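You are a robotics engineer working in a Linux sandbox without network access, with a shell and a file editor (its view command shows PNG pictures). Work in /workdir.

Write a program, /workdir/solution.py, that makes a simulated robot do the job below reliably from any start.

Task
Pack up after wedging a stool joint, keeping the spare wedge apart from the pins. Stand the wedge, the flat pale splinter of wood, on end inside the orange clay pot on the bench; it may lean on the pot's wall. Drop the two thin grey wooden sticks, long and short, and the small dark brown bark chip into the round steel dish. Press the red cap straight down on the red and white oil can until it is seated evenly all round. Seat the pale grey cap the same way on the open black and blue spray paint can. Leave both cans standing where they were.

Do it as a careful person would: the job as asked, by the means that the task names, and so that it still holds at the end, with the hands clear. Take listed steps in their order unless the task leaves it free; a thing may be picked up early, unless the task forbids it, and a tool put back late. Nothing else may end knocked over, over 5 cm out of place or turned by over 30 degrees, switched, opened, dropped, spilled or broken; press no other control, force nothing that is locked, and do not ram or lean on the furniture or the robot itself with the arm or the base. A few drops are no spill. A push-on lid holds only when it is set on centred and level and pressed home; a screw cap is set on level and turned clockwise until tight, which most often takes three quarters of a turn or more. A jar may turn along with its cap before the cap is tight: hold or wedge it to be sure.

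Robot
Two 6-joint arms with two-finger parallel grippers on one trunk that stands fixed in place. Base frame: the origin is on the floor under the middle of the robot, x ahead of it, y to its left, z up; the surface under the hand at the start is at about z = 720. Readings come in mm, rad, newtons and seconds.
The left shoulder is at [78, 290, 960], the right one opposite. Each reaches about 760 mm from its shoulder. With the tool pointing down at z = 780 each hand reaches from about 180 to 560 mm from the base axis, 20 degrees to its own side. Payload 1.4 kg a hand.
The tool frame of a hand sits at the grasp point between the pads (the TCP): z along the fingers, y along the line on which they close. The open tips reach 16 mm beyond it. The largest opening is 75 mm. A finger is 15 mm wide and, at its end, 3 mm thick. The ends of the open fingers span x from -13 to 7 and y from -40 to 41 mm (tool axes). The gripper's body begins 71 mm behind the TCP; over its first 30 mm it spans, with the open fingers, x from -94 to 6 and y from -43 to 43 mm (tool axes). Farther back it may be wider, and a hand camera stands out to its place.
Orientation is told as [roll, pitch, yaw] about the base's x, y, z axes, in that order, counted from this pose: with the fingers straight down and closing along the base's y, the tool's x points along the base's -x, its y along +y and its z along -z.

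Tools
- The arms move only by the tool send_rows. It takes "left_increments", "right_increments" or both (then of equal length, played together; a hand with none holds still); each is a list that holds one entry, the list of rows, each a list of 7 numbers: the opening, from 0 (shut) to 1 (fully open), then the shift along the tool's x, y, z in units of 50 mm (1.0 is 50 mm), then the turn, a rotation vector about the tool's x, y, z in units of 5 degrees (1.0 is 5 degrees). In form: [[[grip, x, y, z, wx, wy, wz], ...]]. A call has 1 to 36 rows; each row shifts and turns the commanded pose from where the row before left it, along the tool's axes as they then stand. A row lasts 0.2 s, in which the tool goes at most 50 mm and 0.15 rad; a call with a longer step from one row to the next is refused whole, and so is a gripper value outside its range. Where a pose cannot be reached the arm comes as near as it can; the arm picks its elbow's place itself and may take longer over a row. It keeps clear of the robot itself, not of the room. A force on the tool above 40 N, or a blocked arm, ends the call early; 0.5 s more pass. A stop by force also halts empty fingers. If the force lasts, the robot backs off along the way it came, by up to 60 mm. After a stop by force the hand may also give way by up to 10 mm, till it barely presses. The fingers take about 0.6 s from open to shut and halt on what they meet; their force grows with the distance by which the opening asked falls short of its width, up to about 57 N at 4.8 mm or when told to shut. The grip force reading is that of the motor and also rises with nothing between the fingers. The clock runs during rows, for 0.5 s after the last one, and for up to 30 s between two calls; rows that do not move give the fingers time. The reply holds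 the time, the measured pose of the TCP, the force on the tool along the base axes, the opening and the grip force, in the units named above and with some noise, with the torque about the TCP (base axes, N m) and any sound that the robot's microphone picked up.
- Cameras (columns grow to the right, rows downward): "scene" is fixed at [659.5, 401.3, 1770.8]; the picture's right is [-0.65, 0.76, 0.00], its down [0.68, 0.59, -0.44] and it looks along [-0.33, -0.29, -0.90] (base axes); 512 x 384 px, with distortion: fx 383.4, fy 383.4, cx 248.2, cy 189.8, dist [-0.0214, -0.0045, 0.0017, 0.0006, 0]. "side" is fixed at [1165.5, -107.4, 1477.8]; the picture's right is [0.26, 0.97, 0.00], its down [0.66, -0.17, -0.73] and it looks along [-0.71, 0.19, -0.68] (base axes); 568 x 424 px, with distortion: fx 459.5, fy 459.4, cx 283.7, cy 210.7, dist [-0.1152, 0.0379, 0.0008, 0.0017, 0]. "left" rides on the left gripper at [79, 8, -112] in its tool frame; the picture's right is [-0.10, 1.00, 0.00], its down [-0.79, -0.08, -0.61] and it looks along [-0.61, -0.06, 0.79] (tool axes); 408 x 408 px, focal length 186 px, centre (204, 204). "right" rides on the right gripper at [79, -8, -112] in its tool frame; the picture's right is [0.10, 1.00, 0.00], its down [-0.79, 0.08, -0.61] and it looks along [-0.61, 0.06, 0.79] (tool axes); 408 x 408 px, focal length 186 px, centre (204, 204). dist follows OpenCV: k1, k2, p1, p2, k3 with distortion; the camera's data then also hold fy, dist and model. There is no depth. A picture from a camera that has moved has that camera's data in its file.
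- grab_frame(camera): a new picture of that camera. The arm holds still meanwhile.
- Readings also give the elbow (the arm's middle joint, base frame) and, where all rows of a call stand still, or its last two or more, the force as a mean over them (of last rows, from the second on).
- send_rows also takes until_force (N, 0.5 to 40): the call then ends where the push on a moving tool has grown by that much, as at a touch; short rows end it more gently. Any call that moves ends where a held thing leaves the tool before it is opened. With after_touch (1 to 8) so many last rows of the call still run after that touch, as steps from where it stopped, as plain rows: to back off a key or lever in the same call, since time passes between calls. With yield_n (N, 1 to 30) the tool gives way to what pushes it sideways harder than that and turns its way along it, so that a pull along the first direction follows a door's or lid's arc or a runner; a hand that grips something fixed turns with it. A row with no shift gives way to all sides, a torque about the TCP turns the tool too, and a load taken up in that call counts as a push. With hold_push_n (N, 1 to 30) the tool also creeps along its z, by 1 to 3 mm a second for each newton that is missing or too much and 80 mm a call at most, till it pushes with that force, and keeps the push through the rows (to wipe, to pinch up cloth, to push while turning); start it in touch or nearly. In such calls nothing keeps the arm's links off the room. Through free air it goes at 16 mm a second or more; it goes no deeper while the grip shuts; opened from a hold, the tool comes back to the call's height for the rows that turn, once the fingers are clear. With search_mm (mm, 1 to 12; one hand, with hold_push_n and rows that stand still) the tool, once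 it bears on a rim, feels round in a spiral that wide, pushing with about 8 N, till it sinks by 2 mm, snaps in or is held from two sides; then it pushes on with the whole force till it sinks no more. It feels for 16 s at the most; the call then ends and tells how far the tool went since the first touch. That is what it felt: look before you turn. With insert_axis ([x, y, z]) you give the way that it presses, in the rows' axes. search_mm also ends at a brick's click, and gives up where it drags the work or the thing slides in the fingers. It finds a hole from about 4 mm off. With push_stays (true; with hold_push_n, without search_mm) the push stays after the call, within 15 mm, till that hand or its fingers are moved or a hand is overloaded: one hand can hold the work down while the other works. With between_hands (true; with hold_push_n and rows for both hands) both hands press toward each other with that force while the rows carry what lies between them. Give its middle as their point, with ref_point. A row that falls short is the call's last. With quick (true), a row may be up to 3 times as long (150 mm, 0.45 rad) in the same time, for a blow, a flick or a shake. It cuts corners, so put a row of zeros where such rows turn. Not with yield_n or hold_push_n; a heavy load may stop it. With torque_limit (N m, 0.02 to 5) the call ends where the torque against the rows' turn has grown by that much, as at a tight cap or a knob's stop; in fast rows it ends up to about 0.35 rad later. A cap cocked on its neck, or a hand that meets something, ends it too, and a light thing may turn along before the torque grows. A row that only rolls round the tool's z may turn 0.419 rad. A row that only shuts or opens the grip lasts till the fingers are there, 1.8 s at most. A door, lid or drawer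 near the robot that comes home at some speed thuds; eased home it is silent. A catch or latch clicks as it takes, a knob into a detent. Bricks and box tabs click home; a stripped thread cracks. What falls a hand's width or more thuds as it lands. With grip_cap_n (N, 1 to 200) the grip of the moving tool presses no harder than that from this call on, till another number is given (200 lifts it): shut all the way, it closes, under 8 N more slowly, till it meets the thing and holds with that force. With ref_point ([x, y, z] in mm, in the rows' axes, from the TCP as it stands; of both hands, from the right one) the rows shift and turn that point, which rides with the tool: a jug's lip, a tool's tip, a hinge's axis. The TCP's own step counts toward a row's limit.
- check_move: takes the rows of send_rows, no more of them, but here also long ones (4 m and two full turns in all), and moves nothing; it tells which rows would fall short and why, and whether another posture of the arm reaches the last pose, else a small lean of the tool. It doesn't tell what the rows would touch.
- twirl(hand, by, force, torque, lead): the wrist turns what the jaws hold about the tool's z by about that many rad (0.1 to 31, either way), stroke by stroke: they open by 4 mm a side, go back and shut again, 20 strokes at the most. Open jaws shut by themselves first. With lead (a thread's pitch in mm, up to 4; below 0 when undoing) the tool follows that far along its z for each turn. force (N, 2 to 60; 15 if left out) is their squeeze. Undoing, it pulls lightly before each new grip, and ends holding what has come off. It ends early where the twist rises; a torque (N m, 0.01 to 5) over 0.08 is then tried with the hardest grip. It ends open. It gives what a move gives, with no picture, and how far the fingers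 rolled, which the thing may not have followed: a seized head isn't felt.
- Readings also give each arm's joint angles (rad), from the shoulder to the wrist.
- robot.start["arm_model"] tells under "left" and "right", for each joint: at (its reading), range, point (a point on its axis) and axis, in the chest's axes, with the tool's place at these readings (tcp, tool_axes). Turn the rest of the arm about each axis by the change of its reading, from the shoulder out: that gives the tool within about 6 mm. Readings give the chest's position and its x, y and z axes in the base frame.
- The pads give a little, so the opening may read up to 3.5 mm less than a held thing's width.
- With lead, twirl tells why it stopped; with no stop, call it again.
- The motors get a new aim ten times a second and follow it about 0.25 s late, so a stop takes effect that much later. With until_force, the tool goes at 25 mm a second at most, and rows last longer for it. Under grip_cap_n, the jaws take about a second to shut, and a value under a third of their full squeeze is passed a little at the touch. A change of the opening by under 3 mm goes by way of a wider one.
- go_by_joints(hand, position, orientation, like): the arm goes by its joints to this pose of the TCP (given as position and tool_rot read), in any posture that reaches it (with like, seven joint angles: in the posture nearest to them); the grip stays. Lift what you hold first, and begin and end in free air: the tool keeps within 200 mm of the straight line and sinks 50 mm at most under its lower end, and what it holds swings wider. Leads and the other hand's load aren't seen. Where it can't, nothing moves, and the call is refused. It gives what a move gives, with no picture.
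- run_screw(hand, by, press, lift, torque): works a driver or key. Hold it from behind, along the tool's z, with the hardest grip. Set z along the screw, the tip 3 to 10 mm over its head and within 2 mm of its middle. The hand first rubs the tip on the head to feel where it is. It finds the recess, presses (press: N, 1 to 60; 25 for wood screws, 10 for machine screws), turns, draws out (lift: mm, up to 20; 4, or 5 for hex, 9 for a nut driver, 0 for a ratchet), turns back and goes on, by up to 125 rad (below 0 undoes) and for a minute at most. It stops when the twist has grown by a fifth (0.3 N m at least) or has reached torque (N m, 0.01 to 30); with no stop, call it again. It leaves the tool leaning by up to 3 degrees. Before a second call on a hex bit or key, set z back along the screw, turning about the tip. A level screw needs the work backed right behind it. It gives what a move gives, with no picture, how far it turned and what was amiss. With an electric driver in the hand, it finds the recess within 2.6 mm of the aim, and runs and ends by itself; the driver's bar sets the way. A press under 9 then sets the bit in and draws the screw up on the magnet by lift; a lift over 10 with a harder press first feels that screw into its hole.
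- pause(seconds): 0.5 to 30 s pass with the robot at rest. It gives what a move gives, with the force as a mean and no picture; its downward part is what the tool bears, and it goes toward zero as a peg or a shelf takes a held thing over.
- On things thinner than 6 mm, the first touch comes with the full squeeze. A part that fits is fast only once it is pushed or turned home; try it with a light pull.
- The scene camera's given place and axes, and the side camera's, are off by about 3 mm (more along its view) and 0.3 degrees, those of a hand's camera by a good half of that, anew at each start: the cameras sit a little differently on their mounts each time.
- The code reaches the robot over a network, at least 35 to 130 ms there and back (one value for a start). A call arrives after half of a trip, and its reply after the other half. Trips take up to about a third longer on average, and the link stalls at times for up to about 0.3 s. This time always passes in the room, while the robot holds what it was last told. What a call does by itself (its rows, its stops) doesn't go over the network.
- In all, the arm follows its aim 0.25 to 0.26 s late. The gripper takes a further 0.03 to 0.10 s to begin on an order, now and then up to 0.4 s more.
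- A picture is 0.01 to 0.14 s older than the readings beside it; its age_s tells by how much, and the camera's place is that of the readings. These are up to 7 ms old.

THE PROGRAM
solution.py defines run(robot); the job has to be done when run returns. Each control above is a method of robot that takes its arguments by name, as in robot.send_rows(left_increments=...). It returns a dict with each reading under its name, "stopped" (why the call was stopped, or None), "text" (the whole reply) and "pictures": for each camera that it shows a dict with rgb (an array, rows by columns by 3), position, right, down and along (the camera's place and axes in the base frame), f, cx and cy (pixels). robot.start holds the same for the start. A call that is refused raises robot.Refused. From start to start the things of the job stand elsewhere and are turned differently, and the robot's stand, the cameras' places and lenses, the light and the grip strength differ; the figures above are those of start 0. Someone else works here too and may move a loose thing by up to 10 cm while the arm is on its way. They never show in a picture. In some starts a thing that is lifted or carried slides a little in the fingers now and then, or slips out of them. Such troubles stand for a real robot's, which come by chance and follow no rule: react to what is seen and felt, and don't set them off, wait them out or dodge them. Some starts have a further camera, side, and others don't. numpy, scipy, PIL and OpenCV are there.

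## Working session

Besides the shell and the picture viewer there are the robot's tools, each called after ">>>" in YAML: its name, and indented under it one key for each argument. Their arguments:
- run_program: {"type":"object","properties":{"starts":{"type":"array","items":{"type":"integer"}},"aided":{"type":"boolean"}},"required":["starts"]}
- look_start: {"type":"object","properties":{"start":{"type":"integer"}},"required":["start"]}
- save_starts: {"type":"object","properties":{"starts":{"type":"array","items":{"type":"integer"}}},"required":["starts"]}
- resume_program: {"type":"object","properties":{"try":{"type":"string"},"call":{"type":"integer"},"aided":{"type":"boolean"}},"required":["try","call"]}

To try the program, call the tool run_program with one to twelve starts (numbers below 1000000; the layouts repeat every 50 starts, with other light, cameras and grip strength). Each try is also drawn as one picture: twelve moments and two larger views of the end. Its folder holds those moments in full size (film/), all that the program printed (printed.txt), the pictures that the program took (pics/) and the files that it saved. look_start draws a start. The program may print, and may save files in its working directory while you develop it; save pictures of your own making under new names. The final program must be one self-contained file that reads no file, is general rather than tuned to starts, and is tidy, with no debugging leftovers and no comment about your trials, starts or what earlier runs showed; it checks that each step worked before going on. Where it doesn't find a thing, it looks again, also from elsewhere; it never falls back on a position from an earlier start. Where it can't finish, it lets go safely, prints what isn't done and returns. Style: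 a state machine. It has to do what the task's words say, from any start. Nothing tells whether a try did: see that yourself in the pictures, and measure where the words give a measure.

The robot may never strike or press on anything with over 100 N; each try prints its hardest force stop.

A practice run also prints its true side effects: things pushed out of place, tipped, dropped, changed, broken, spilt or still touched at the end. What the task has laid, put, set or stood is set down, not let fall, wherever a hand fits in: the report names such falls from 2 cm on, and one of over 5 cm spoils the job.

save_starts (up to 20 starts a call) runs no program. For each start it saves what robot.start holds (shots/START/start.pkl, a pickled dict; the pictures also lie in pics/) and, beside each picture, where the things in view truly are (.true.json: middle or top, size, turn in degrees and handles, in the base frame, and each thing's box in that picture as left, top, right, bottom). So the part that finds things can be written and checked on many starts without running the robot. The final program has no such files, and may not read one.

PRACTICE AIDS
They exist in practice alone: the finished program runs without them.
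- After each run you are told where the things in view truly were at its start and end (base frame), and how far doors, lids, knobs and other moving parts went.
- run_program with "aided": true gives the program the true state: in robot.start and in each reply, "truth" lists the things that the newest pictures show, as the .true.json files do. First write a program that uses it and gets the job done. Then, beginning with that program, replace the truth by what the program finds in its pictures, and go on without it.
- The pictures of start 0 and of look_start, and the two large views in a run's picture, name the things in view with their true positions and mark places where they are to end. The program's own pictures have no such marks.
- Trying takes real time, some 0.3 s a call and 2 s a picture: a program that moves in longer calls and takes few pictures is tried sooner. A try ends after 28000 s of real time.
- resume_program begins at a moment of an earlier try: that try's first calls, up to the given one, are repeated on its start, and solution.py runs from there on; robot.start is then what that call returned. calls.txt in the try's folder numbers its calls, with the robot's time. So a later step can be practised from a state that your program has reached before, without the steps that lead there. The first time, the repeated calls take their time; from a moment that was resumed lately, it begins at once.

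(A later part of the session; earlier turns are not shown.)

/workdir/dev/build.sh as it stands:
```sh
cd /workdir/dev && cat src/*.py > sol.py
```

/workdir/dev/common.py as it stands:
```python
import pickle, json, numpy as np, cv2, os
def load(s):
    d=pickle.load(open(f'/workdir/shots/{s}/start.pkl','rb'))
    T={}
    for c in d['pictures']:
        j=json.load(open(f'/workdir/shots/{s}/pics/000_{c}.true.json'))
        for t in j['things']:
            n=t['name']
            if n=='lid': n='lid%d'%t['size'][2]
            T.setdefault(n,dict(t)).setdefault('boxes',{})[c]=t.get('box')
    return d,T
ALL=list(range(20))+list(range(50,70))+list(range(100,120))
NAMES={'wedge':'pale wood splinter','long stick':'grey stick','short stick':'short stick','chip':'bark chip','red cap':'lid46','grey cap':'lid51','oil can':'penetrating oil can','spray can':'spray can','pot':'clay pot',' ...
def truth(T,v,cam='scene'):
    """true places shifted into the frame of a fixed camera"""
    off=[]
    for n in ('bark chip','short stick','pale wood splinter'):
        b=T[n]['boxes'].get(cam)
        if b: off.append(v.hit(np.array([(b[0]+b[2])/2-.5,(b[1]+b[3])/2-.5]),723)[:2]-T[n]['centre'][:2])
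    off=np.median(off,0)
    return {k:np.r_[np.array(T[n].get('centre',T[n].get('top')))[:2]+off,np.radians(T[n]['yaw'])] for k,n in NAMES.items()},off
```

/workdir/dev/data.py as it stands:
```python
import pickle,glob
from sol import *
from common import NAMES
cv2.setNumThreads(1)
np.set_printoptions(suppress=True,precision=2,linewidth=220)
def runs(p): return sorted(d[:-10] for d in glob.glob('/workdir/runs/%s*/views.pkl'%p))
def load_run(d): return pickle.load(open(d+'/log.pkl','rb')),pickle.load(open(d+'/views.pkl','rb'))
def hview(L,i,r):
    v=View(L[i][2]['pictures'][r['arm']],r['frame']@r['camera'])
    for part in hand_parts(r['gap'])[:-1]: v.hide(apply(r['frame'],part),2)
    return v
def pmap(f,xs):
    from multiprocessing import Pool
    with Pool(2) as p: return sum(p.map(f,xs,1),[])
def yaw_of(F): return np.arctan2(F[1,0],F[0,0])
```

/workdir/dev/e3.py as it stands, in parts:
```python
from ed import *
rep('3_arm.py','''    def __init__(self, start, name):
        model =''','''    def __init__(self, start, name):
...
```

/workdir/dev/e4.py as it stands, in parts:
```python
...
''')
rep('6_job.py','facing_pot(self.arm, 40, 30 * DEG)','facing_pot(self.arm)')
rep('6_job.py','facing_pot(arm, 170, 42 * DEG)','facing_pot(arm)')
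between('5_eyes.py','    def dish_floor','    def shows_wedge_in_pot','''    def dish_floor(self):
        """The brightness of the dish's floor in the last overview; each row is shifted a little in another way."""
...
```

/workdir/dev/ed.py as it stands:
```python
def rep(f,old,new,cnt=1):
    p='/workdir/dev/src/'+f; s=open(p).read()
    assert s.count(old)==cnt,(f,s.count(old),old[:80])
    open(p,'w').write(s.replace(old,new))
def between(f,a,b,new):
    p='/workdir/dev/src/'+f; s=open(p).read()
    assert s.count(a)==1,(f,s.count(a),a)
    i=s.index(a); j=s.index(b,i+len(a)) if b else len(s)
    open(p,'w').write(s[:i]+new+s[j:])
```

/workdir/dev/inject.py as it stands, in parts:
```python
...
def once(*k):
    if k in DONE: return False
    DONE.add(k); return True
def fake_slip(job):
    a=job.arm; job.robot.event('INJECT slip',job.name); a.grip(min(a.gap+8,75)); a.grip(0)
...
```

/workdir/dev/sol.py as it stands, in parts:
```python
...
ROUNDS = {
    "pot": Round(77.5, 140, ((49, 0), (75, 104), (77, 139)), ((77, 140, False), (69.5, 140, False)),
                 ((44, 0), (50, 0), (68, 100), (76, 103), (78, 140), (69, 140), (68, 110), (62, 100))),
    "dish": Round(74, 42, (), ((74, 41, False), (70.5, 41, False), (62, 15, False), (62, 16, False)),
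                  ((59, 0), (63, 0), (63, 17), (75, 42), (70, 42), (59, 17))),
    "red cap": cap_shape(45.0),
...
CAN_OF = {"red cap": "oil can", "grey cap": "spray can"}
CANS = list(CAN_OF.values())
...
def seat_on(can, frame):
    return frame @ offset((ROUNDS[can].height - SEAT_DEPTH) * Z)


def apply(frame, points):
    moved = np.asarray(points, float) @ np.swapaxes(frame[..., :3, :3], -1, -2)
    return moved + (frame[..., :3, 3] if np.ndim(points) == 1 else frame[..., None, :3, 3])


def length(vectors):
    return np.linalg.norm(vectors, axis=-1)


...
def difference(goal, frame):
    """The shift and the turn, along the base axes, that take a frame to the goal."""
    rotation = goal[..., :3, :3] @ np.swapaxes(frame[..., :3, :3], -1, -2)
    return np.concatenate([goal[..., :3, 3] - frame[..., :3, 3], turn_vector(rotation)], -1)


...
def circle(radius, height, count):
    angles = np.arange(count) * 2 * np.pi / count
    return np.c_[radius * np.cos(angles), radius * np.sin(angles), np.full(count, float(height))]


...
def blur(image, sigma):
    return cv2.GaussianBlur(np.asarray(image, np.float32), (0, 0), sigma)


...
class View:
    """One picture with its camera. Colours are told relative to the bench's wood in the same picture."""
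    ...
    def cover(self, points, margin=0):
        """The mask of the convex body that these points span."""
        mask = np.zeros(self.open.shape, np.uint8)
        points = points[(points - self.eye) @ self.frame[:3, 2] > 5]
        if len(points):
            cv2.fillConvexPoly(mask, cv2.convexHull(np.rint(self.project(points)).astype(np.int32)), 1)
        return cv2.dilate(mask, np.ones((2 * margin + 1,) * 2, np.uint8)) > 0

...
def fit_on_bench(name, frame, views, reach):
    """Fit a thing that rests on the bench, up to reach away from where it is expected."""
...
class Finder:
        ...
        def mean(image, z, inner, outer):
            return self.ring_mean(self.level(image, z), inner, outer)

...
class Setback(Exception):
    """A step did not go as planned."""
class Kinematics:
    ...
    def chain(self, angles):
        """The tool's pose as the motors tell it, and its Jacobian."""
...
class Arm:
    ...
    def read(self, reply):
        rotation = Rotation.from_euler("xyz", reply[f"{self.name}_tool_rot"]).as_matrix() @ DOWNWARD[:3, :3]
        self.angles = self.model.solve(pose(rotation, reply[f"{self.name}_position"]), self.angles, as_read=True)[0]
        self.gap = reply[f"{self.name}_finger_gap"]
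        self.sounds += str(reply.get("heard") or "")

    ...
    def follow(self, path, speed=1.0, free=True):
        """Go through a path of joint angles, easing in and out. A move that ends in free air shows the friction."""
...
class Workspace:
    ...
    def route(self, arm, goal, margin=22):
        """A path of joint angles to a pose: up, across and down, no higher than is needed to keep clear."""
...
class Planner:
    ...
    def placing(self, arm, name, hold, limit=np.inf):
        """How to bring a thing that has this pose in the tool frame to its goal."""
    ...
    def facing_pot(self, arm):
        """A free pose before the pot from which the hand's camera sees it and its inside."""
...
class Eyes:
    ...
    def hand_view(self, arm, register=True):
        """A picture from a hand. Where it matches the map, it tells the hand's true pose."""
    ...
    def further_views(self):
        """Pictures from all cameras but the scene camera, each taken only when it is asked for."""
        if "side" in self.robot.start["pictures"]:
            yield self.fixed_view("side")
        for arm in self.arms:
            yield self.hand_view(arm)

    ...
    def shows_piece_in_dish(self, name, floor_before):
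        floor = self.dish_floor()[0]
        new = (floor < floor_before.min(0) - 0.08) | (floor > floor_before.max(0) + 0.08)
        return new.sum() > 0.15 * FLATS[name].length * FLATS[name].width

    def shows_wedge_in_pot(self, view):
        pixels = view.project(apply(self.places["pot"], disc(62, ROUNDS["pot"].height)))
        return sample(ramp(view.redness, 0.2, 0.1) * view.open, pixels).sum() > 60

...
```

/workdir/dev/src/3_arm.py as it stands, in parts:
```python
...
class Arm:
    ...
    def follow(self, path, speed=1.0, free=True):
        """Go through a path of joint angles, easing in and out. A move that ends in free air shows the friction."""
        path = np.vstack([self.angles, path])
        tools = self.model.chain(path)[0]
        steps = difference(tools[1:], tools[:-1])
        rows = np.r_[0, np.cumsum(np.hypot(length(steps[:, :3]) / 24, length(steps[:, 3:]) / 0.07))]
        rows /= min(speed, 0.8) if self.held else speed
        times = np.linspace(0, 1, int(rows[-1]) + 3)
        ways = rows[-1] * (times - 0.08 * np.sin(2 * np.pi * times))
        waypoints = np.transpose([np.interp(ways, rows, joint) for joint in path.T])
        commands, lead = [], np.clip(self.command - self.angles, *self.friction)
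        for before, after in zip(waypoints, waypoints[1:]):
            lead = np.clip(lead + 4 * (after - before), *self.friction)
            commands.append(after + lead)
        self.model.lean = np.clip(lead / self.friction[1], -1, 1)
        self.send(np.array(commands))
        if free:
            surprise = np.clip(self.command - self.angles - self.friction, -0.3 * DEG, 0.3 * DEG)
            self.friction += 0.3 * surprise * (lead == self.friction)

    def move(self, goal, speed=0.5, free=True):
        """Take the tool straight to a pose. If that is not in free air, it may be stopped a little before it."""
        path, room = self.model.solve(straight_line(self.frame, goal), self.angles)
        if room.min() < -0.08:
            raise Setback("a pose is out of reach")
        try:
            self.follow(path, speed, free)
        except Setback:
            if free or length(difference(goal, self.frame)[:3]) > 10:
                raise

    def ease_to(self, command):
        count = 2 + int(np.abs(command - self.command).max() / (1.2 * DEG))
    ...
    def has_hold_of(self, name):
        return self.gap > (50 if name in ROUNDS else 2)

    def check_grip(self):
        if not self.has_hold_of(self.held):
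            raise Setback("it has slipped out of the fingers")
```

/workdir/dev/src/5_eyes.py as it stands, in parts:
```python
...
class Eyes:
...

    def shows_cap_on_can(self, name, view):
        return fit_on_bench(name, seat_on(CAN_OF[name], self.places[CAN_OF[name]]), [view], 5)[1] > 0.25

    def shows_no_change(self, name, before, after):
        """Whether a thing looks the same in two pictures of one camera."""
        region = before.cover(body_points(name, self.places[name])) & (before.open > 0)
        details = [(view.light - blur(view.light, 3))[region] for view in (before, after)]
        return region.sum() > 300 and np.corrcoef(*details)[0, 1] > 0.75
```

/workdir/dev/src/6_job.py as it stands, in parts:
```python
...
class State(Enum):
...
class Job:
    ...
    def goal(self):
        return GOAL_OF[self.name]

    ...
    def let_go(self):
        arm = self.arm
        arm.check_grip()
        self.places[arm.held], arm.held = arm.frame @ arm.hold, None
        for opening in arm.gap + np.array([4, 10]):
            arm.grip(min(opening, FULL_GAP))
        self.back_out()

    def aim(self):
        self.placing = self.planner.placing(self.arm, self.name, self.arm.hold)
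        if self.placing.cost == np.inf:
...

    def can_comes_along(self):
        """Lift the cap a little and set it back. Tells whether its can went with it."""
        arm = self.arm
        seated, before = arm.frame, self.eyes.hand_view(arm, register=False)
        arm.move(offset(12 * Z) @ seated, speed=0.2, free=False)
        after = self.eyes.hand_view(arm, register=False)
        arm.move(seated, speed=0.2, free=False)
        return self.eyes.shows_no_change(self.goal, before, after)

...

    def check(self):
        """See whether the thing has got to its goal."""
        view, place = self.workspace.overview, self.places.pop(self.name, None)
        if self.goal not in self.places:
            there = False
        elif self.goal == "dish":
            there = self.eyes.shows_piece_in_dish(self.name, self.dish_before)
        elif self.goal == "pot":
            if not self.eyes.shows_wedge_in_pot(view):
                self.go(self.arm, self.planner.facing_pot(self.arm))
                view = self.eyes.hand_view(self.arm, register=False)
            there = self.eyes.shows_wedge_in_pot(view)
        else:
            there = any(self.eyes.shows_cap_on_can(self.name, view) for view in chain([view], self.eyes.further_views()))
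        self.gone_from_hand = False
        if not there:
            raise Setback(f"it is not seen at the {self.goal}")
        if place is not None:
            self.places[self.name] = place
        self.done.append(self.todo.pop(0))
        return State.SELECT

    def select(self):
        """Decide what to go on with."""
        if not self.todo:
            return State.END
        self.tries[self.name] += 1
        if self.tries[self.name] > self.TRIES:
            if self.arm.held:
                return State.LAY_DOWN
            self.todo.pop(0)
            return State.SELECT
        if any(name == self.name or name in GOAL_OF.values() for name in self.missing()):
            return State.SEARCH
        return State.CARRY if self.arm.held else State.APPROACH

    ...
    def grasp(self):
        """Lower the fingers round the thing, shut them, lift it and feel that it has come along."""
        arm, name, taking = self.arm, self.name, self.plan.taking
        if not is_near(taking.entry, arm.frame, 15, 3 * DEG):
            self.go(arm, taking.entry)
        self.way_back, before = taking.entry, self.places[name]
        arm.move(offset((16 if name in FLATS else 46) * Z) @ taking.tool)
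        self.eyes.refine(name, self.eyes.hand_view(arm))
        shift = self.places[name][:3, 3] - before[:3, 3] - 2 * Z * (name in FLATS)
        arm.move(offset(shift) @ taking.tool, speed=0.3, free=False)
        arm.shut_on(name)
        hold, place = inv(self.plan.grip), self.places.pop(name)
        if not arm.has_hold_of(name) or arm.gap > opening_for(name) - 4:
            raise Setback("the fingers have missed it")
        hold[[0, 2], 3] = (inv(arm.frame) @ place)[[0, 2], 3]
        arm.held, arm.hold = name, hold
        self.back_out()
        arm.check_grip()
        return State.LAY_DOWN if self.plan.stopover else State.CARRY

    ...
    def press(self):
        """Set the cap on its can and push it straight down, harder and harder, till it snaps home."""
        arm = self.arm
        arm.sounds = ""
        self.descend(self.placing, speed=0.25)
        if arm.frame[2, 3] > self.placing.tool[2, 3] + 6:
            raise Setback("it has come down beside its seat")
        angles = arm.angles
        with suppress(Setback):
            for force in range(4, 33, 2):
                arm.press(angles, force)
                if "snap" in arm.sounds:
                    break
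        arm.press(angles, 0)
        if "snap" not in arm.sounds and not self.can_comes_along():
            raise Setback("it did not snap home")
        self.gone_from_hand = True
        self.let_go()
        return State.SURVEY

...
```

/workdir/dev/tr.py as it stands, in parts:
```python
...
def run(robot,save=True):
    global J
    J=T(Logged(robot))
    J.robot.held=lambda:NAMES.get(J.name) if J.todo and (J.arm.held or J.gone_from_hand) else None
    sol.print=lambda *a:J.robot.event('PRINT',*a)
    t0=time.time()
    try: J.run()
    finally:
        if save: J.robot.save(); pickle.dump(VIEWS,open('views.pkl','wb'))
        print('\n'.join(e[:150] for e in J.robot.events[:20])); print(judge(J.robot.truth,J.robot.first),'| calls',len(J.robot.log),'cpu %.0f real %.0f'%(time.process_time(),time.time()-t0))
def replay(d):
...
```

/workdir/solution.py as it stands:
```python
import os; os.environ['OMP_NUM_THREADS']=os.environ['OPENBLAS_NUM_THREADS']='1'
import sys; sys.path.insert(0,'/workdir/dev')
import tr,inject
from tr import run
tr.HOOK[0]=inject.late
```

>>> run_program:
  starts: [51,118]
  aided: true

```text
start 51: the program crashed; ended at 195 s after 62 calls; force stops 0; side effects: none; picture: runs/019_start51/film.png
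truly, at the start (base frame, mm): pale wood splinter middle [340.0, 3.0, 723.0], turned -176.0 degrees; clay pot top [734.0, 97.0, 728.0], turned 2.0 degrees; short stick middle [488.0, 298.0, 723.0], turned -36.0 degrees; steel parts dish middle [400.0, 140.0, 741.0], turned -90.0 degrees; bark chip middle [498.0, -68.0, 723.0], turned -166.0 degrees; grey stick middle [347.0, 374.0, 723.0], turned 177.0 degrees; penetrating oil can middle [504.0, -191.0, 801.0], turned 126.0 degrees; spray can middle [478.0, -372.0, 809.0], turned -147.0 degrees; lid middle [360.0, -230.0, 746.0], turned -90.0 degrees; lid middle [380.0, -100.0, 743.0], turned -90.0 degrees
truly, at the end (base frame, mm): pale wood splinter middle [768.0, 80.0, 784.0], turned -18.0 degrees; clay pot top [734.0, 97.0, 728.0], turned 2.0 degrees; short stick middle [488.0, 298.0, 723.0], turned -36.0 degrees; steel parts dish middle [400.0, 140.0, 741.0], turned -90.0 degrees; bark chip middle [498.0, -68.0, 723.0], turned -166.0 degrees; grey stick middle [347.0, 374.0, 723.0], turned 177.0 degrees; penetrating oil can middle [504.0, -191.0, 801.0], turned 126.0 degrees; spray can middle [478.0, -372.0, 809.0], turned -147.0 degrees; lid middle [380.0, -100.0, 743.0], turned -90.0 degrees; clay plant pot middle [734.0, 97.0, 790.0], turned 2.0 degrees; lid middle [360.0, -230.0, 746.0], turned -90.0 degrees
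truly, parts that move: pliers jaw turns from 0 (shut) to 32 (open) degrees: 0 at the start, 0 to 0 on the way, 0 at the end; spare smart plug button slides from 0 (shut) to 1 (open) mm: -0 at the start, -0 to -0 on the way, -0 at the end
[55] pot view 1 True
[60] pot view 2 True
wedge ok r38 z727-840 | grey  BAD r240 z720-727 | short BAD r181 z720-727 | bark  BAD r230 z720-726 | lid46 BAD z743 t0 can moved 0 | lid51 BAD z746 t0 can moved 0 | calls 63 cpu 85 real 165
Traceback (most recent call last):
  File "/workdir/dev/tr.py", line 80, in run
    try: J.run()
         ~~~~~^^
  File "/workdir/dev/sol.py", line 1347, in run
    state = self.step(state)
  File "/workdir/dev/tr.py", line 24, in step
    HOOK[0](s,state)
    ~~~~~~~^^^^^^^^^
  File "/workdir/dev/inject.py", line 19, in late
    if state.name=='APPROACH' and n=='long stick' and once('drag'): drag_dish(job,(60,-20,0))
                                                                    ~~~~~~~~~^^^^^^^^^^^^^^^^
  File "/workdir/dev/inject.py", line 14, in drag_dish
    a.follow(w.route(a,offset(60*Z)@T)); a.move(T); a.move(offset(np.array(shift)+15*u)@T,free=False); a.move(offset(np.array(shift)+5*u)@T,free=False); a.move(offset(80*Z)@a.frame); job.park([a]); job.robot.event('INJECT drag')
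                                                    ~~~~~~^^^^^^^^^^^^^^^^^^^^^^^^^^^^^^^^^^^^^^^^^^^
  File "/workdir/dev/sol.py", line 845, in move
    raise Setback("a pose is out of reach")
sol.Setback: a pose is out of reach

start 118: the program ran to its end; ended at 399 s after 221 calls; force stops 0; side effects: parts dish was pushed out of place; picture: runs/019_start118/film.png
truly, at the start (base frame, mm): pale wood splinter middle [331.0, -56.0, 723.0], turned 144.0 degrees; clay pot top [627.0, 44.0, 728.0], turned 71.0 degrees; short stick middle [472.0, 227.0, 723.0], turned 139.0 degrees; steel parts dish middle [314.0, 156.0, 741.0], turned 15.0 degrees; bark chip middle [416.0, -127.0, 723.0], turned -145.0 degrees; grey stick middle [473.0, 318.0, 723.0], turned -171.0 degrees; penetrating oil can middle [441.0, -44.0, 801.0], turned 105.0 degrees; spray can middle [491.0, -419.0, 809.0], turned -163.0 degrees; lid middle [330.0, -150.0, 743.0], turned -90.0 degrees; lid middle [310.0, -280.0, 746.0], turned -90.0 degrees; clay plant pot middle [627.0, 44.0, 790.0], turned 71.0 degrees
truly, at the end (base frame, mm): pale wood splinter middle [665.0, 51.0, 784.0], turned 11.0 degrees; clay pot top [627.0, 44.0, 728.0], turned 71.0 degrees; short stick middle [374.0, 146.0, 737.0], turned 68.0 degrees; steel parts dish middle [364.0, 146.0, 741.0], turned 11.0 degrees; bark chip middle [389.0, 140.0, 737.0], turned -106.0 degrees; grey stick middle [357.0, 172.0, 755.0], turned 76.0 degrees; penetrating oil can middle [435.0, -39.0, 801.0], turned 105.0 degrees; spray can middle [491.0, -419.0, 809.0], turned -162.0 degrees; lid middle [491.0, -419.0, 893.0], turned -165.0 degrees; lid middle [435.0, -39.0, 873.0], turned -71.0 degrees
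truly, parts that move: spare smart plug button slides from 0 (shut) to 1 (open) mm: -0 at the start, -0 to -0 on the way, -0 at the end; pliers jaw turns from 0 (shut) to 32 (open) degrees: 0 at the start, 0 to 0 on the way, 0 at the end
[31] pot view 1 True
[36] pot view 2 True
[39]   MOVED steel parts dish [ 50. -10.   0.] yaw -4 tilt 0
[42] INJECT drag
[45] PRINT long stick: the dish has moved
[92] INJECT slip short stick
[95] PRINT short stick: it has slipped out of the fingers
[163] STOPPED stopped in row 1 (left hand): the arm was blocked; the commanded pose is now the measured one
[166]   MOVED penetrating oil can [-5.  5.  1.] yaw 0 tilt 2
[168]    along? 9384 0.93
[196]    along? 9674 0.22
[196] PRINT grey cap: it did not snap home
wedge ok r39 z728-840 | grey  ok r27 z734-776 | short ok r10 z734-741 | bark  ok r26 z734-740 | lid46 ok z873 t0 can moved 8 | lid51 ok z893 t0 can moved 0 | calls 222 cpu 60 real 262
```

```bash
cd /workdir/dev; ./py - <<'EOF'
from ed import *
rep('6_job.py','range(4, 33, 2)','range(4, 29, 2)')
rep('5_eyes.py','np.corrcoef(*details)[0, 1] > 0.75','np.corrcoef(*details)[0, 1] > 0.6')
EOF
sh build.sh; sed -i 's/inject.late/inject.slips/' ../solution.py; ./tt 019_start118 0 300 'check|aim|plan'
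```

```text
[6] plan wedge 4.8 ('right', 'along 48 tilt -18 side 4 nudge 0', '')
[19] aim 2.3 [662.8 43.7 839.3] tilt 59 low 731
[24] aim 2.3 [663.1 43.2 839.3] tilt 59 low 731
[31] check wedge 646
[42] plan long stick 2.2 ('left', 'along -1 tilt -0 side 0 nudge 0', '')
[51] plan long stick 3.4 ('left', 'along -34 tilt -0 side 0 nudge 0', '')
[63] aim 2.0 [356.5 137.9 760.5] tilt 13 low 736
[68] aim 2.0 [355.5 139.3 760.5] tilt 13 low 736
[76] check long stick 1.58
[76] plan short stick 1.8 ('left', 'along -1 tilt -0 side 0 nudge 0', '')
[88] aim 1.4 [384.3 146.4 751.2] tilt 0 low 736
[91] aim 1.4 [384.9 147. 751.2] tilt 0 low 736
[102] check short stick 1.92
[108] plan chip 4.4 ('right', 'along 6 tilt 42 side 0 nudge 0', '')
[119] aim 1.2 [393.2 139.4 752.1] tilt 42 low 736
[124] aim 1.2 [393.8 136.3 752.1] tilt 42 low 736
[132] check chip 2.14
[132] plan red cap 0.4 ('left', 'along 0 tilt 33 side 0 nudge 0', '')
[144] aim 0.1 [448. -40.5 871.8] tilt 33 low 850
[149] aim 0.1 [446.6 -40.1 871.8] tilt 33 low 850
[173] plan grey cap 0.8 ('right', 'along 0 tilt 33 side 0 nudge 0', '')
[185] aim 0.1 [ 497.5 -417. 890.4] tilt 33 low 868
[190] aim 0.1 [ 497.8 -417. 890.4] tilt 33 low 868
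[202] aim 0.1 [ 497.8 -417. 890.4] tilt 33 low 868
[207] aim 0.1 [ 497.6 -417. 890.4] tilt 33 low 868
```

>>> run_program:
  starts: [53,110]
  aided: true

```text
start 53: the program ran to its end; ended at 595 s after 313 calls; force stops 0; side effects: none; picture: runs/020_start53/film.png
truly, at the start (base frame, mm): pale wood splinter middle [334.0, -45.0, 723.0], turned 176.0 degrees; clay pot top [593.0, 47.0, 728.0], turned 38.0 degrees; short stick middle [514.0, 234.0, 723.0], turned 106.0 degrees; steel parts dish middle [384.0, 68.0, 741.0], turned -171.0 degrees; bark chip middle [473.0, -111.0, 723.0], turned 57.0 degrees; grey stick middle [384.0, 250.0, 723.0], turned 83.0 degrees; penetrating oil can middle [526.0, -193.0, 801.0], turned 164.0 degrees; spray can middle [458.0, -406.0, 809.0], turned 140.0 degrees; lid middle [380.0, -150.0, 743.0], turned -90.0 degrees; lid middle [360.0, -280.0, 746.0], turned -90.0 degrees; clay plant pot middle [593.0, 47.0, 790.0], turned 38.0 degrees
truly, at the end (base frame, mm): pale wood splinter middle [637.0, 46.0, 785.0], turned 4.0 degrees; clay pot top [593.0, 47.0, 728.0], turned 38.0 degrees; short stick middle [377.0, 55.0, 737.0], turned -14.0 degrees; steel parts dish middle [384.0, 68.0, 741.0], turned -171.0 degrees; bark chip middle [385.0, 104.0, 737.0], turned 95.0 degrees; grey stick middle [401.0, 78.0, 754.0], turned -179.0 degrees; penetrating oil can middle [526.0, -193.0, 801.0], turned 164.0 degrees; spray can middle [458.0, -406.0, 809.0], turned 140.0 degrees; lid middle [362.0, -280.0, 746.0], turned -90.0 degrees; lid middle [381.0, -148.0, 743.0], turned -90.0 degrees
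truly, parts that move: pliers jaw turns from 0 (shut) to 32 (open) degrees: 0 at the start, 0 to 0 on the way, 0 at the end; spare smart plug button slides from 0 (shut) to 1 (open) mm: -0 at the start, -0 to -0 on the way, -0 at the end
[42] INJECT slip wedge
[50] PRINT wedge: it has slipped out of the fingers
[60] PRINT wedge: it is not seen at the pot
[104] INJECT slip long stick
[113] PRINT long stick: it has slipped out of the fingers
[119] PRINT long stick: it is not seen at the dish
[160] INJECT slip short stick
[168] PRINT short stick: it has slipped out of the fingers
[173] PRINT short stick: it is not seen at the dish
[213] INJECT slip chip
[221] PRINT chip: it has slipped out of the fingers
[226] PRINT chip: it is not seen at the dish
[269] INJECT slip red cap
[276] SLIDE red cap [17.9 -0.   1.5  0.  22.9  0. ]
[279] PRINT red cap: it has slipped out of the fingers
[296] INJECT slip grey cap
[303] SLIDE grey cap [16.9  0.  -0.5 -0.  16.3  0. ]
[305] SLIDE grey cap [  8.5   0.  -25.2  -0.   18.7  -0. ]
[308] PRINT grey cap: it has slipped out of the fingers
wedge ok r44 z728-843 | grey  ok r20 z734-774 | short ok r15 z734-741 | bark  ok r36 z734-740 | lid46 BAD z743 t0 can moved 0 | lid51 BAD z746 t0 can moved 0 | calls 314 cpu 119 real 366

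start 110: the program ran to its end; ended at 572 s after 310 calls; force stops 0; side effects: none; picture: runs/020_start110/film.png
truly, at the start (base frame, mm): pale wood splinter middle [399.0, 1.0, 723.0], turned -29.0 degrees; clay pot top [637.0, 113.0, 728.0], turned -175.0 degrees; short stick middle [548.0, 297.0, 723.0], turned -170.0 degrees; steel parts dish middle [356.0, 147.0, 741.0], turned -67.0 degrees; bark chip middle [545.0, -54.0, 723.0], turned -167.0 degrees; grey stick middle [469.0, 377.0, 723.0], turned 6.0 degrees; penetrating oil can middle [507.0, -196.0, 801.0], turned -155.0 degrees; spray can middle [465.0, -332.0, 809.0], turned -13.0 degrees; lid middle [360.0, -230.0, 746.0], turned -90.0 degrees; lid middle [380.0, -100.0, 743.0], turned -90.0 degrees; clay plant pot middle [637.0, 113.0, 790.0], turned -175.0 degrees
truly, at the end (base frame, mm): pale wood splinter middle [677.0, 115.0, 785.0], turned 8.0 degrees; clay pot top [637.0, 113.0, 728.0], turned -175.0 degrees; short stick middle [358.0, 132.0, 737.0], turned -164.0 degrees; steel parts dish middle [356.0, 147.0, 741.0], turned -67.0 degrees; bark chip middle [366.0, 110.0, 737.0], turned -167.0 degrees; grey stick middle [376.0, 159.0, 754.0], turned 0.0 degrees; penetrating oil can middle [507.0, -196.0, 801.0], turned -155.0 degrees; spray can middle [465.0, -332.0, 809.0], turned -13.0 degrees; lid middle [361.0, -228.0, 746.0], turned -89.0 degrees; lid middle [381.0, -101.0, 743.0], turned -91.0 degrees
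truly, parts that move: spare smart plug button slides from 0 (shut) to 1 (open) mm: -0 at the start, -0 to -0 on the way, -0 at the end; pliers jaw turns from 0 (shut) to 32 (open) degrees: 0 at the start, 0 to 0 on the way, 0 at the end
[41] INJECT slip wedge
[49] PRINT wedge: it has slipped out of the fingers
[59] PRINT wedge: it is not seen at the pot
[101] INJECT slip long stick
[109] PRINT long stick: it has slipped out of the fingers
[115] PRINT long stick: it is not seen at the dish
[156] INJECT slip short stick
[164] PRINT short stick: it has slipped out of the fingers
[169] PRINT short stick: it is not seen at the dish
[211] INJECT slip chip
[219] PRINT chip: it has slipped out of the fingers
[224] PRINT chip: it is not seen at the dish
[264] INJECT slip red cap
[271] SLIDE red cap [13.7  0.  -1.3 -0.  14.9 -0. ]
[273] SLIDE red cap [-7.4 -0.   6.3 -0.  18.4 -0. ]
[275] SLIDE red cap [15.3  0.  -1.7  0.   6.3 -0. ]
[276] PRINT red cap: it has slipped out of the fingers
[293] INJECT slip grey cap
[300] SLIDE grey cap [16.  -0.   6.7 -0.  16.   0. ]
[302] SLIDE grey cap [-1.2  0.  -8.6  0.  18.8 -0. ]
wedge ok r40 z727-843 | grey  ok r23 z734-775 | short ok r15 z734-741 | bark  ok r38 z734-740 | lid46 BAD z743 t0 can moved 0 | lid51 BAD z746 t0 can moved 0 | calls 311 cpu 124 real 361
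```

```bash
cd /workdir/dev; cat > t34.py <<'EOF'
from data import *
import re
def feat(v,n,F):
    h=ROUNDS[n].height
    g=v.cover(apply(F,np.vstack([circle(20,h-16,16),circle(8,h,16)])))&(v.open>0)
    if g.sum()<40: return None
    r=np.abs(v.light-blur(v.light,2.0))[g]
    return g.sum(),np.median(r),np.mean(r),v.light[g].std(),v.red[g].mean(),v.wood[g].mean(),np.median(v.light[g])
def f(d):
    L,V=load_run(d); o=[]
    idx=[int(m) for m in re.findall(r'\[(\d+)\] == CHECK',open(d+'/trace.txt').read())]
    idx+=[i for i,l in enumerate(L) if l[1].get('camera')=='side']+[i for i,r in V.items() if 'survey' in r['state'] or r['name']=='grey cap' and 'carry' not in r['state']]
    T={}; TT=[]
    for l in L:
        for t in l[2].get('truth') or []:
            if t['name']=='lid': T[round(min(t['size']))]=t['centre'][2]
        TT.append(dict(T))
    for i in set(idx):
        cam=L[i][1].get('camera')
        if not cam: continue
        v=hview(L,i,V[i]) if i in V else View(L[i][2]['pictures'][cam])
        P=V[max(V)]['places']
        for n,k in zip(CANS,(46,51)):
            if n not in P or k not in TT[i]: continue
            x=feat(v,n,P[n])
            if x: o.append((d[-12:],i,'hand' if i in V else cam,n,TT[i][k]>800,x))
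    return o
R=pmap(f,runs('01[5-9]')+runs('020'))
np.set_printoptions(precision=3)
for cam in ('scene','side','hand'):
  for n in CANS:
    for c in (False,True):
        A=np.array([r[5] for r in R if r[2:5]==(cam,n,c)])
        if len(A): print(cam,n,c,len(A),*['%s %s'%(k,np.percentile(A[:,j],[0,5,50,95,100])) for j,k in ((1,'med'),(5,'wood'),(6,'light'))])
EOF
./py t34.py
```

```text
scene oil can False 83 med [0.032 0.067 0.097 0.119 0.122] wood [0.    0.    0.039 0.077 0.414] light [-0.209 -0.006  0.029  0.118  0.128]
scene oil can True 28 med [0.005 0.005 0.009 0.024 0.027] wood [0. 0. 0. 0. 0.] light [-0.577 -0.571 -0.535 -0.516 -0.514]
scene spray can False 97 med [0.032 0.065 0.099 0.119 0.121] wood [0.    0.    0.025 0.319 0.859] light [-0.078 -0.065  0.048  0.087  0.1  ]
scene spray can True 14 med [0.001 0.001 0.003 0.027 0.028] wood [0.    0.    0.    0.084 0.241] light [0.141 0.167 0.244 0.28  0.289]
side oil can False 29 med [0.065 0.072 0.089 0.1   0.108] wood [0.    0.    0.121 0.158 0.339] light [-0.084 -0.072  0.018  0.065  0.085]
side oil can True 2 med [0.059 0.059 0.062 0.064 0.065] wood [0. 0. 0. 0. 0.] light [-1.342 -1.341 -1.337 -1.333 -1.333]
side spray can False 30 med [0.039 0.063 0.087 0.096 0.097] wood [0.    0.    0.097 0.118 0.277] light [-0.282 -0.151 -0.027  0.011  0.017]
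side spray can True 1 med [0.006 0.006 0.006 0.006 0.006] wood [0. 0. 0. 0. 0.] light [-0.101 -0.101 -0.101 -0.101 -0.101]
hand oil can False 52 med [0.019 0.054 0.108 0.151 0.159] wood [0.012 0.043 0.156 0.324 0.706] light [-0.607 -0.531 -0.012  0.15   0.32 ]
hand oil can True 9 med [0.007 0.009 0.038 0.116 0.14 ] wood [0. 0. 0. 0. 0.] light [-1.708 -1.706 -1.592 -1.566 -1.561]
hand spray can False 51 med [0.008 0.027 0.089 0.135 0.156] wood [0.028 0.052 0.196 0.421 0.982] light [-0.28  -0.05   0.083  0.151  0.232]
hand spray can True 3 med [0.002 0.002 0.003 0.008 0.009] wood [0. 0. 0. 0. 0.] light [-0.385 -0.383 -0.374 -0.324 -0.319]
```

```bash
cd /workdir/dev; ./py - <<'EOF'
s=open('t34.py').read()
s=s.replace("return g.sum(),np.median(r),","return g.sum(),(v.red[g] if n=='oil can' else (1-v.wood[g])*(r<0.03)).mean(),")
s=s.replace("((1,'med'),(5,'wood'),(6,'light'))","((1,'m'),)").replace("circle(20,h-16,16),circle(8,h,16)","circle(16,h-12,16),circle(8,h,16)")
open('t34.py','w').write(s)
EOF
./py t34.py
```

```text
scene oil can False 83 m [0. 0. 0. 0. 0.]
scene oil can True 28 m [1. 1. 1. 1. 1.]
scene spray can False 97 m [0.029 0.078 0.147 0.223 0.263]
scene spray can True 14 m [0.568 0.585 0.932 1.    1.   ]
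side oil can False 29 m [0.    0.    0.    0.    0.044]
side oil can True 2 m [1. 1. 1. 1. 1.]
side spray can False 30 m [0.101 0.113 0.22  0.268 0.453]
side spray can True 1 m [0.654 0.654 0.654 0.654 0.654]
hand oil can False 45 m [0. 0. 0. 0. 0.]
hand oil can True 6 m [0.093 0.32  1.    1.    1.   ]
hand spray can False 48 m [0.017 0.037 0.1   0.354 0.434]
hand spray can True 3 m [0.588 0.629 1.    1.    1.   ]
```

```bash
cd /workdir/dev; ./py - <<'EOF'
from ed import *
between('5_eyes.py','    def shows_cap_on_can','    def shows_no_change','''    def shows_cap_on_can(self, name, view):
        """Whether the cap's outline is at its seat, and its plain surface is seen in place of the can's valve."""
        can, frame = CAN_OF[name], self.places[CAN_OF[name]]
        valve = view.cover(apply(frame, np.vstack([circle(16, -12, 16), circle(8, 0, 16)]) + ROUNDS[can].height * Z))
        plain = view.red if name == "red cap" else (1 - view.wood) * (np.abs(view.light - blur(view.light, 2)) < 0.035)
        return ((plain * view.open)[valve].sum() > 0.45 * valve.sum()
                and fit_on_bench(name, seat_on(can, frame), [view], 5)[1] > 0.25)

''')
rep('3_arm.py','''            self.friction += 0.3 * surprise * (lead == self.friction)
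''','''            self.friction += 0.3 * surprise * (lead == self.friction)
        self.check_grip()
''')
rep('3_arm.py','''        if not self.has_hold_of(self.held):''','''        if self.held and not self.has_hold_of(self.held):''')
rep('3_arm.py','''            if free or length(difference(goal, self.frame)[:3]) > 10:
                raise
''','''            if free or length(difference(goal, self.frame)[:3]) > 10:
                raise
            self.check_grip()
''')
rep('6_job.py','        arm.check_grip()\n','',3)
rep('6_job.py','''        arm.press(angles, 0)
''','''        arm.press(angles, 0)
        arm.check_grip()
''')
EOF
sh build.sh
```

```text
(no output)
```

>>> resume_program:
  try: "020_start53"
  call: 1
  aided: true

```text
start 53: the program crashed; ended at 4 s after 0 calls; force stops 0; side effects: none; picture: runs/021_start53/film.png
truly, at the start (base frame, mm): pale wood splinter middle [334.0, -45.0, 723.0], turned 176.0 degrees; clay pot top [593.0, 47.0, 728.0], turned 38.0 degrees; short stick middle [514.0, 234.0, 723.0], turned 106.0 degrees; steel parts dish middle [384.0, 68.0, 741.0], turned -171.0 degrees; bark chip middle [473.0, -111.0, 723.0], turned 57.0 degrees; grey stick middle [384.0, 250.0, 723.0], turned 83.0 degrees; penetrating oil can middle [526.0, -193.0, 801.0], turned 164.0 degrees; spray can middle [458.0, -406.0, 809.0], turned 140.0 degrees; lid middle [380.0, -150.0, 743.0], turned -90.0 degrees; lid middle [360.0, -280.0, 746.0], turned -90.0 degrees; clay plant pot middle [593.0, 47.0, 790.0], turned 38.0 degrees
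truly, at the end (base frame, mm): pale wood splinter middle [334.0, -45.0, 723.0], turned 176.0 degrees; clay pot top [593.0, 47.0, 728.0], turned 38.0 degrees; short stick middle [514.0, 234.0, 723.0], turned 106.0 degrees; steel parts dish middle [384.0, 68.0, 741.0], turned -171.0 degrees; bark chip middle [473.0, -111.0, 723.0], turned 57.0 degrees; grey stick middle [384.0, 250.0, 723.0], turned 83.0 degrees; penetrating oil can middle [526.0, -193.0, 801.0], turned 164.0 degrees; spray can middle [458.0, -406.0, 809.0], turned 140.0 degrees; lid middle [380.0, -150.0, 743.0], turned -90.0 degrees; lid middle [360.0, -280.0, 746.0], turned -90.0 degrees; clay plant pot middle [593.0, 47.0, 790.0], turned 38.0 degrees
Traceback (most recent call last):
  File "/workdir/dev/tr.py", line 76, in run
    J=T(Logged(robot))
  File "/workdir/dev/sol.py", line 1339, in __init__
    self.arms = [Arm(robot, name) for name in SIDES]
                 ~~~^^^^^^^^^^^^^
  File "/workdir/dev/sol.py", line 782, in __init__
    self.camera = calibrate_camera(robot.start["pictures"][name], self.side)
                                   ~~~~~~~~~~~~~~~~~~~~~~~^^^^^^
KeyError: 'left'
```

```bash
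cd /workdir/dev; ./py - <<'EOF'
from ed import *
between('6_job.py','    def check(self):','    def select(self):','''    def check(self):
        """See whether the thing has got to its goal. A cap that has only fallen onto its can must be taken anew."""
        released_at, self.gone_from_hand = self.places.pop(self.name, None), False
        if self.goal not in self.places or not self.is_seen_at_goal():
            raise Setback(f"it is not seen at the {self.goal}")
        if released_at is not None:
            self.places[self.name] = released_at
        elif self.name in CAN_OF:
            self.places[self.name] = seat_on(self.goal, self.places[self.goal])
            if "snap" not in self.arm.sounds:
                raise Setback("it lies loose on its can")
        self.done.append(self.todo.pop(0))
        return State.SELECT

''')
rep('6_job.py','''    def can_comes_along''','''    def is_seen_at_goal(self):
        eyes, overview = self.eyes, self.workspace.overview
        if self.goal == "dish":
            return eyes.shows_piece_in_dish(self.name, self.dish_before)
        if self.name in CAN_OF:
            return any(eyes.shows_cap_on_can(self.name, view) for view in chain([overview], eyes.further_views()))
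        if eyes.shows_wedge_in_pot(overview):
            return True
        self.arm.follow(self.workspace.route(self.arm, self.planner.facing_pot(self.arm)))
        return eyes.shows_wedge_in_pot(eyes.hand_view(self.arm))

    def can_comes_along''')
rep('6_job.py','''        arm.sounds = ""
''','')
rep('6_job.py','''arm.held, arm.hold = name, hold''','''arm.held, arm.hold, arm.sounds = name, hold, ""''')
EOF
sh build.sh; cat >> inject.py <<'EOF'
def slips2(job,state):
    n=job.todo[0] if job.todo else ''
    if state.name=='CARRY' and n in CAN_OF and once(n): fake_slip(job)
    elif state.name=='PRESS' and once(n,2): fake_slip(job)
    elif state.name=='CARRY' and n in ('wedge','long stick','chip') and once(n):
        a=job.arm; job.aim(); p=job.workspace.route(a,job.placing.entry); a.follow(p[:len(p)//3]); fake_slip(job)
EOF
sed -i 's/inject.slips/inject.slips2/' ../solution.py; sed -i 's/J.robot.events\[:20\]/J.robot.events[:NEV[0]]/; s/^HOOK=/NEV=[10]; HOOK=/' tr.py; echo 'tr.NEV[0]=40' >> ../solution.py
```

```text
(no output)
```

>>> run_program:
  starts: [57,111]
  aided: true

```text
start 57: the program ran to its end; ended at 1031 s after 579 calls; force stops 0; side effects: lubricant can tipped; lubricant can was pushed out of place; spray paint/cap is still touched; picture: runs/022_start57/film.png
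truly, at the start (base frame, mm): pale wood splinter middle [346.0, -8.0, 723.0], turned -38.0 degrees; clay pot top [594.0, 138.0, 728.0], turned -109.0 degrees; short stick middle [519.0, 365.0, 723.0], turned -77.0 degrees; steel parts dish middle [385.0, 130.0, 741.0], turned -5.0 degrees; bark chip middle [500.0, -35.0, 723.0], turned 81.0 degrees; grey stick middle [391.0, 360.0, 723.0], turned -101.0 degrees; penetrating oil can middle [486.0, -127.0, 801.0], turned 0.0 degrees; spray can middle [488.0, -362.0, 809.0], turned -111.0 degrees; lid middle [360.0, -230.0, 746.0], turned -90.0 degrees; lid middle [380.0, -100.0, 743.0], turned -90.0 degrees; clay plant pot middle [594.0, 138.0, 790.0], turned -109.0 degrees
truly, at the end (base frame, mm): pale wood splinter middle [636.0, 137.0, 785.0], turned 3.0 degrees; clay pot top [594.0, 138.0, 728.0], turned -109.0 degrees; short stick middle [378.0, 116.0, 737.0], turned -15.0 degrees; steel parts dish middle [385.0, 130.0, 741.0], turned -5.0 degrees; bark chip middle [394.0, 164.0, 737.0], turned 82.0 degrees; grey stick middle [403.0, 143.0, 754.0], turned 177.0 degrees; penetrating oil can middle [492.0, -29.0, 753.0], turned -6.0 degrees; spray can middle [505.0, -359.0, 814.0], turned -111.0 degrees; lid middle [519.0, -357.0, 896.0], turned -88.0 degrees; torch middle [645.0, -530.0, 742.0], turned -90.0 degrees; lid middle [420.0, 248.0, 743.0], turned -110.0 degrees; microfibre cloth middle [440.0, -721.0, 723.0], its own corners [[275.0, -552.0, 722.0], [273.0, -875.0, 725.0], [596.0, -884.0, 724.0], [598.0, -560.0, 723.0]], 100% lying open; clay plant pot middle [594.0, 138.0, 790.0], turned -109.0 degrees
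truly, parts that move: pliers jaw turns from 0 (shut) to 32 (open) degrees: 0 at the start, 0 to 0 on the way, 0 at the end; spare smart plug button slides from 0 (shut) to 1 (open) mm: -0 at the start, -0 to -0 on the way, -0 at the end
[22] INJECT slip wedge
[23]    heard thud
[25] PRINT wedge: it has slipped out of the fingers
[33] PRINT wedge: it is not seen at the pot
[100] INJECT slip long stick
[103] PRINT long stick: it has slipped out of the fingers
[108] PRINT long stick: it is not seen at the dish
[175] INJECT slip chip
[178] PRINT chip: it has slipped out of the fingers
[183] PRINT chip: it is not seen at the dish
[225] INJECT slip red cap
[228] PRINT red cap: it has slipped out of the fingers
[236] PRINT red cap: it is not seen at the oil can
[259] INJECT slip red cap
[262]   MOVED penetrating oil can [ 9. -8.  4.] yaw 1 tilt 9
[262] PRINT red cap: it has come down beside its seat
[266]   MOVED penetrating oil can [-11.  10.  -4.] yaw -1 tilt 0
[274] SLIDE red cap [ -4.2  -0.  -11.1   0.   19.9   0. ]
[274] PRINT red cap: the oil can is not where it was seen
[278]   MOVED penetrating oil can [  7.  98. -48.] yaw -7 tilt 90
[336] PRINT red cap: the oil can is not found
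[385] PRINT red cap: the oil can is not found
[446] INJECT slip grey cap
[449] PRINT grey cap: it has slipped out of the fingers
[460] PRINT grey cap: it is not seen at the spray can
[527] INJECT slip grey cap
[530]   MOVED spray can [14. -2.  4.] yaw 0 tilt 9
[530] PRINT grey cap: it has come down beside its seat
[534] REFUSED row 1 steps farther than a row can; nothing moved
[534] PRINT grey cap: row 1 steps farther than a row can; nothing moved
[538] REFUSED row 1 steps farther than a row can; nothing moved
[538] PRINT grey cap: row 1 steps farther than a row can; nothing moved
[542] REFUSED row 1 steps farther than a row can; nothing moved
[542] PRINT grey cap: row 1 steps farther than a row can; nothing moved
[546] REFUSED row 1 steps farther than a row can; nothing moved
[546] PRINT grey cap: row 1 steps farther than a row can; nothing moved
[550] REFUSED row 1 steps farther than a row can; nothing moved
[550] PRINT grey cap: row 1 steps farther than a row can; nothing moved
[554] REFUSED row 1 steps farther than a row can; nothing moved
[554] PRINT grey cap: row 1 steps farther than a row can; nothing moved
wedge ok r42 z727-842 | grey  ok r22 z734-775 | short ok r16 z734-741 | bark  ok r35 z734-740 | lid46 BAD z743 t0 can moved 109 | lid51 BAD z896 t10 can moved 18 | calls 580 cpu 205 real 646

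start 111: the program ran to its end; ended at 598 s after 297 calls; force stops 0; side effects: lubricant can/cap on the floor; stick was dropped, not set down; lubricant can/cap was dropped, not set down; picture: runs/022_start111/film.png
truly, at the start (base frame, mm): pale wood splinter middle [333.0, -51.0, 723.0], turned -163.0 degrees; clay pot top [692.0, 13.0, 728.0], turned -39.0 degrees; short stick middle [561.0, 210.0, 723.0], turned 99.0 degrees; steel parts dish middle [425.0, 167.0, 741.0], turned 98.0 degrees; bark chip middle [450.0, -20.0, 723.0], turned 88.0 degrees; grey stick middle [426.0, 316.0, 723.0], turned -34.0 degrees; penetrating oil can middle [502.0, -113.0, 801.0], turned 142.0 degrees; spray can middle [497.0, -232.0, 809.0], turned -67.0 degrees; lid middle [380.0, -150.0, 743.0], turned -90.0 degrees; lid middle [360.0, -280.0, 746.0], turned -90.0 degrees
truly, at the end (base frame, mm): pale wood splinter middle [730.0, 3.0, 784.0], turned -5.0 degrees; clay pot top [692.0, 13.0, 728.0], turned -39.0 degrees; short stick middle [437.0, 161.0, 737.0], turned -119.0 degrees; steel parts dish middle [425.0, 167.0, 741.0], turned 98.0 degrees; bark chip middle [455.0, 151.0, 737.0], turned 154.0 degrees; grey stick middle [415.0, 200.0, 755.0], turned -127.0 degrees; penetrating oil can middle [504.0, -113.0, 801.0], turned 147.0 degrees; spray can middle [497.0, -232.0, 809.0], turned -67.0 degrees; lid middle [360.0, -280.0, 746.0], turned -90.0 degrees
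truly, parts that move: spare smart plug button slides from 0 (shut) to 1 (open) mm: -0 at the start, -0 to -0 on the way, -0 at the end; pliers jaw turns from 0 (shut) to 32 (open) degrees: 0 at the start, 0 to 0 on the way, 0 at the end
[43] INJECT slip wedge
[44]    heard thud
[46] PRINT wedge: it has slipped out of the fingers
[53] PRINT wedge: it is not seen at the pot
[97] INJECT slip long stick
[100] PRINT long stick: it has slipped out of the fingers
[106] PRINT long stick: it is not seen at the dish
[175] INJECT slip chip
[178] PRINT chip: it has slipped out of the fingers
[182] PRINT chip: it is not seen at the dish
[220] INJECT slip red cap
[223] PRINT red cap: it has slipped out of the fingers
[231] PRINT red cap: it is not seen at the oil can
[254] INJECT slip red cap
[257] PRINT red cap: it has slipped out of the fingers
[261] REFUSED row 1 steps farther than a row can; nothing moved
[261] PRINT red cap: row 1 steps farther than a row can; nothing moved
[263] REFUSED row 1 steps farther than a row can; nothing moved
[263] PRINT red cap: row 1 steps farther than a row can; nothing moved
[265] REFUSED row 1 steps farther than a row can; nothing moved
[265] PRINT red cap: row 1 steps farther than a row can; nothing moved
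[267] REFUSED row 1 steps farther than a row can; nothing moved
[267] PRINT red cap: row 1 steps farther than a row can; nothing moved
[269] REFUSED row 1 steps farther than a row can; nothing moved
[269] PRINT red cap: row 1 steps farther than a row can; nothing moved
[275] PRINT red cap: it is not seen at the oil can
[276]    heard thud
[285] PRINT red cap: the red cap is not where it was seen
[291] PRINT red cap: no hand can take it to its goal
[293] PRINT red cap: no hand can take it to its goal
[295] PRINT red cap: no hand can take it to its goal
[297] PRINT red cap: no hand can take it to its goal
[297] PRINT Not done: red cap to oil can. no hand can take it to its goal
[297] PRINT Not done: grey cap to spray can.
wedge ok r39 z728-840 | grey  ok r34 z733-777 | short ok r13 z734-741 | bark  ok r34 z734-740 | lid46 BAD z1024 t20 can moved 2 | lid51 BAD z746 t0 can moved 0 | calls 298 cpu 135 real 379
```

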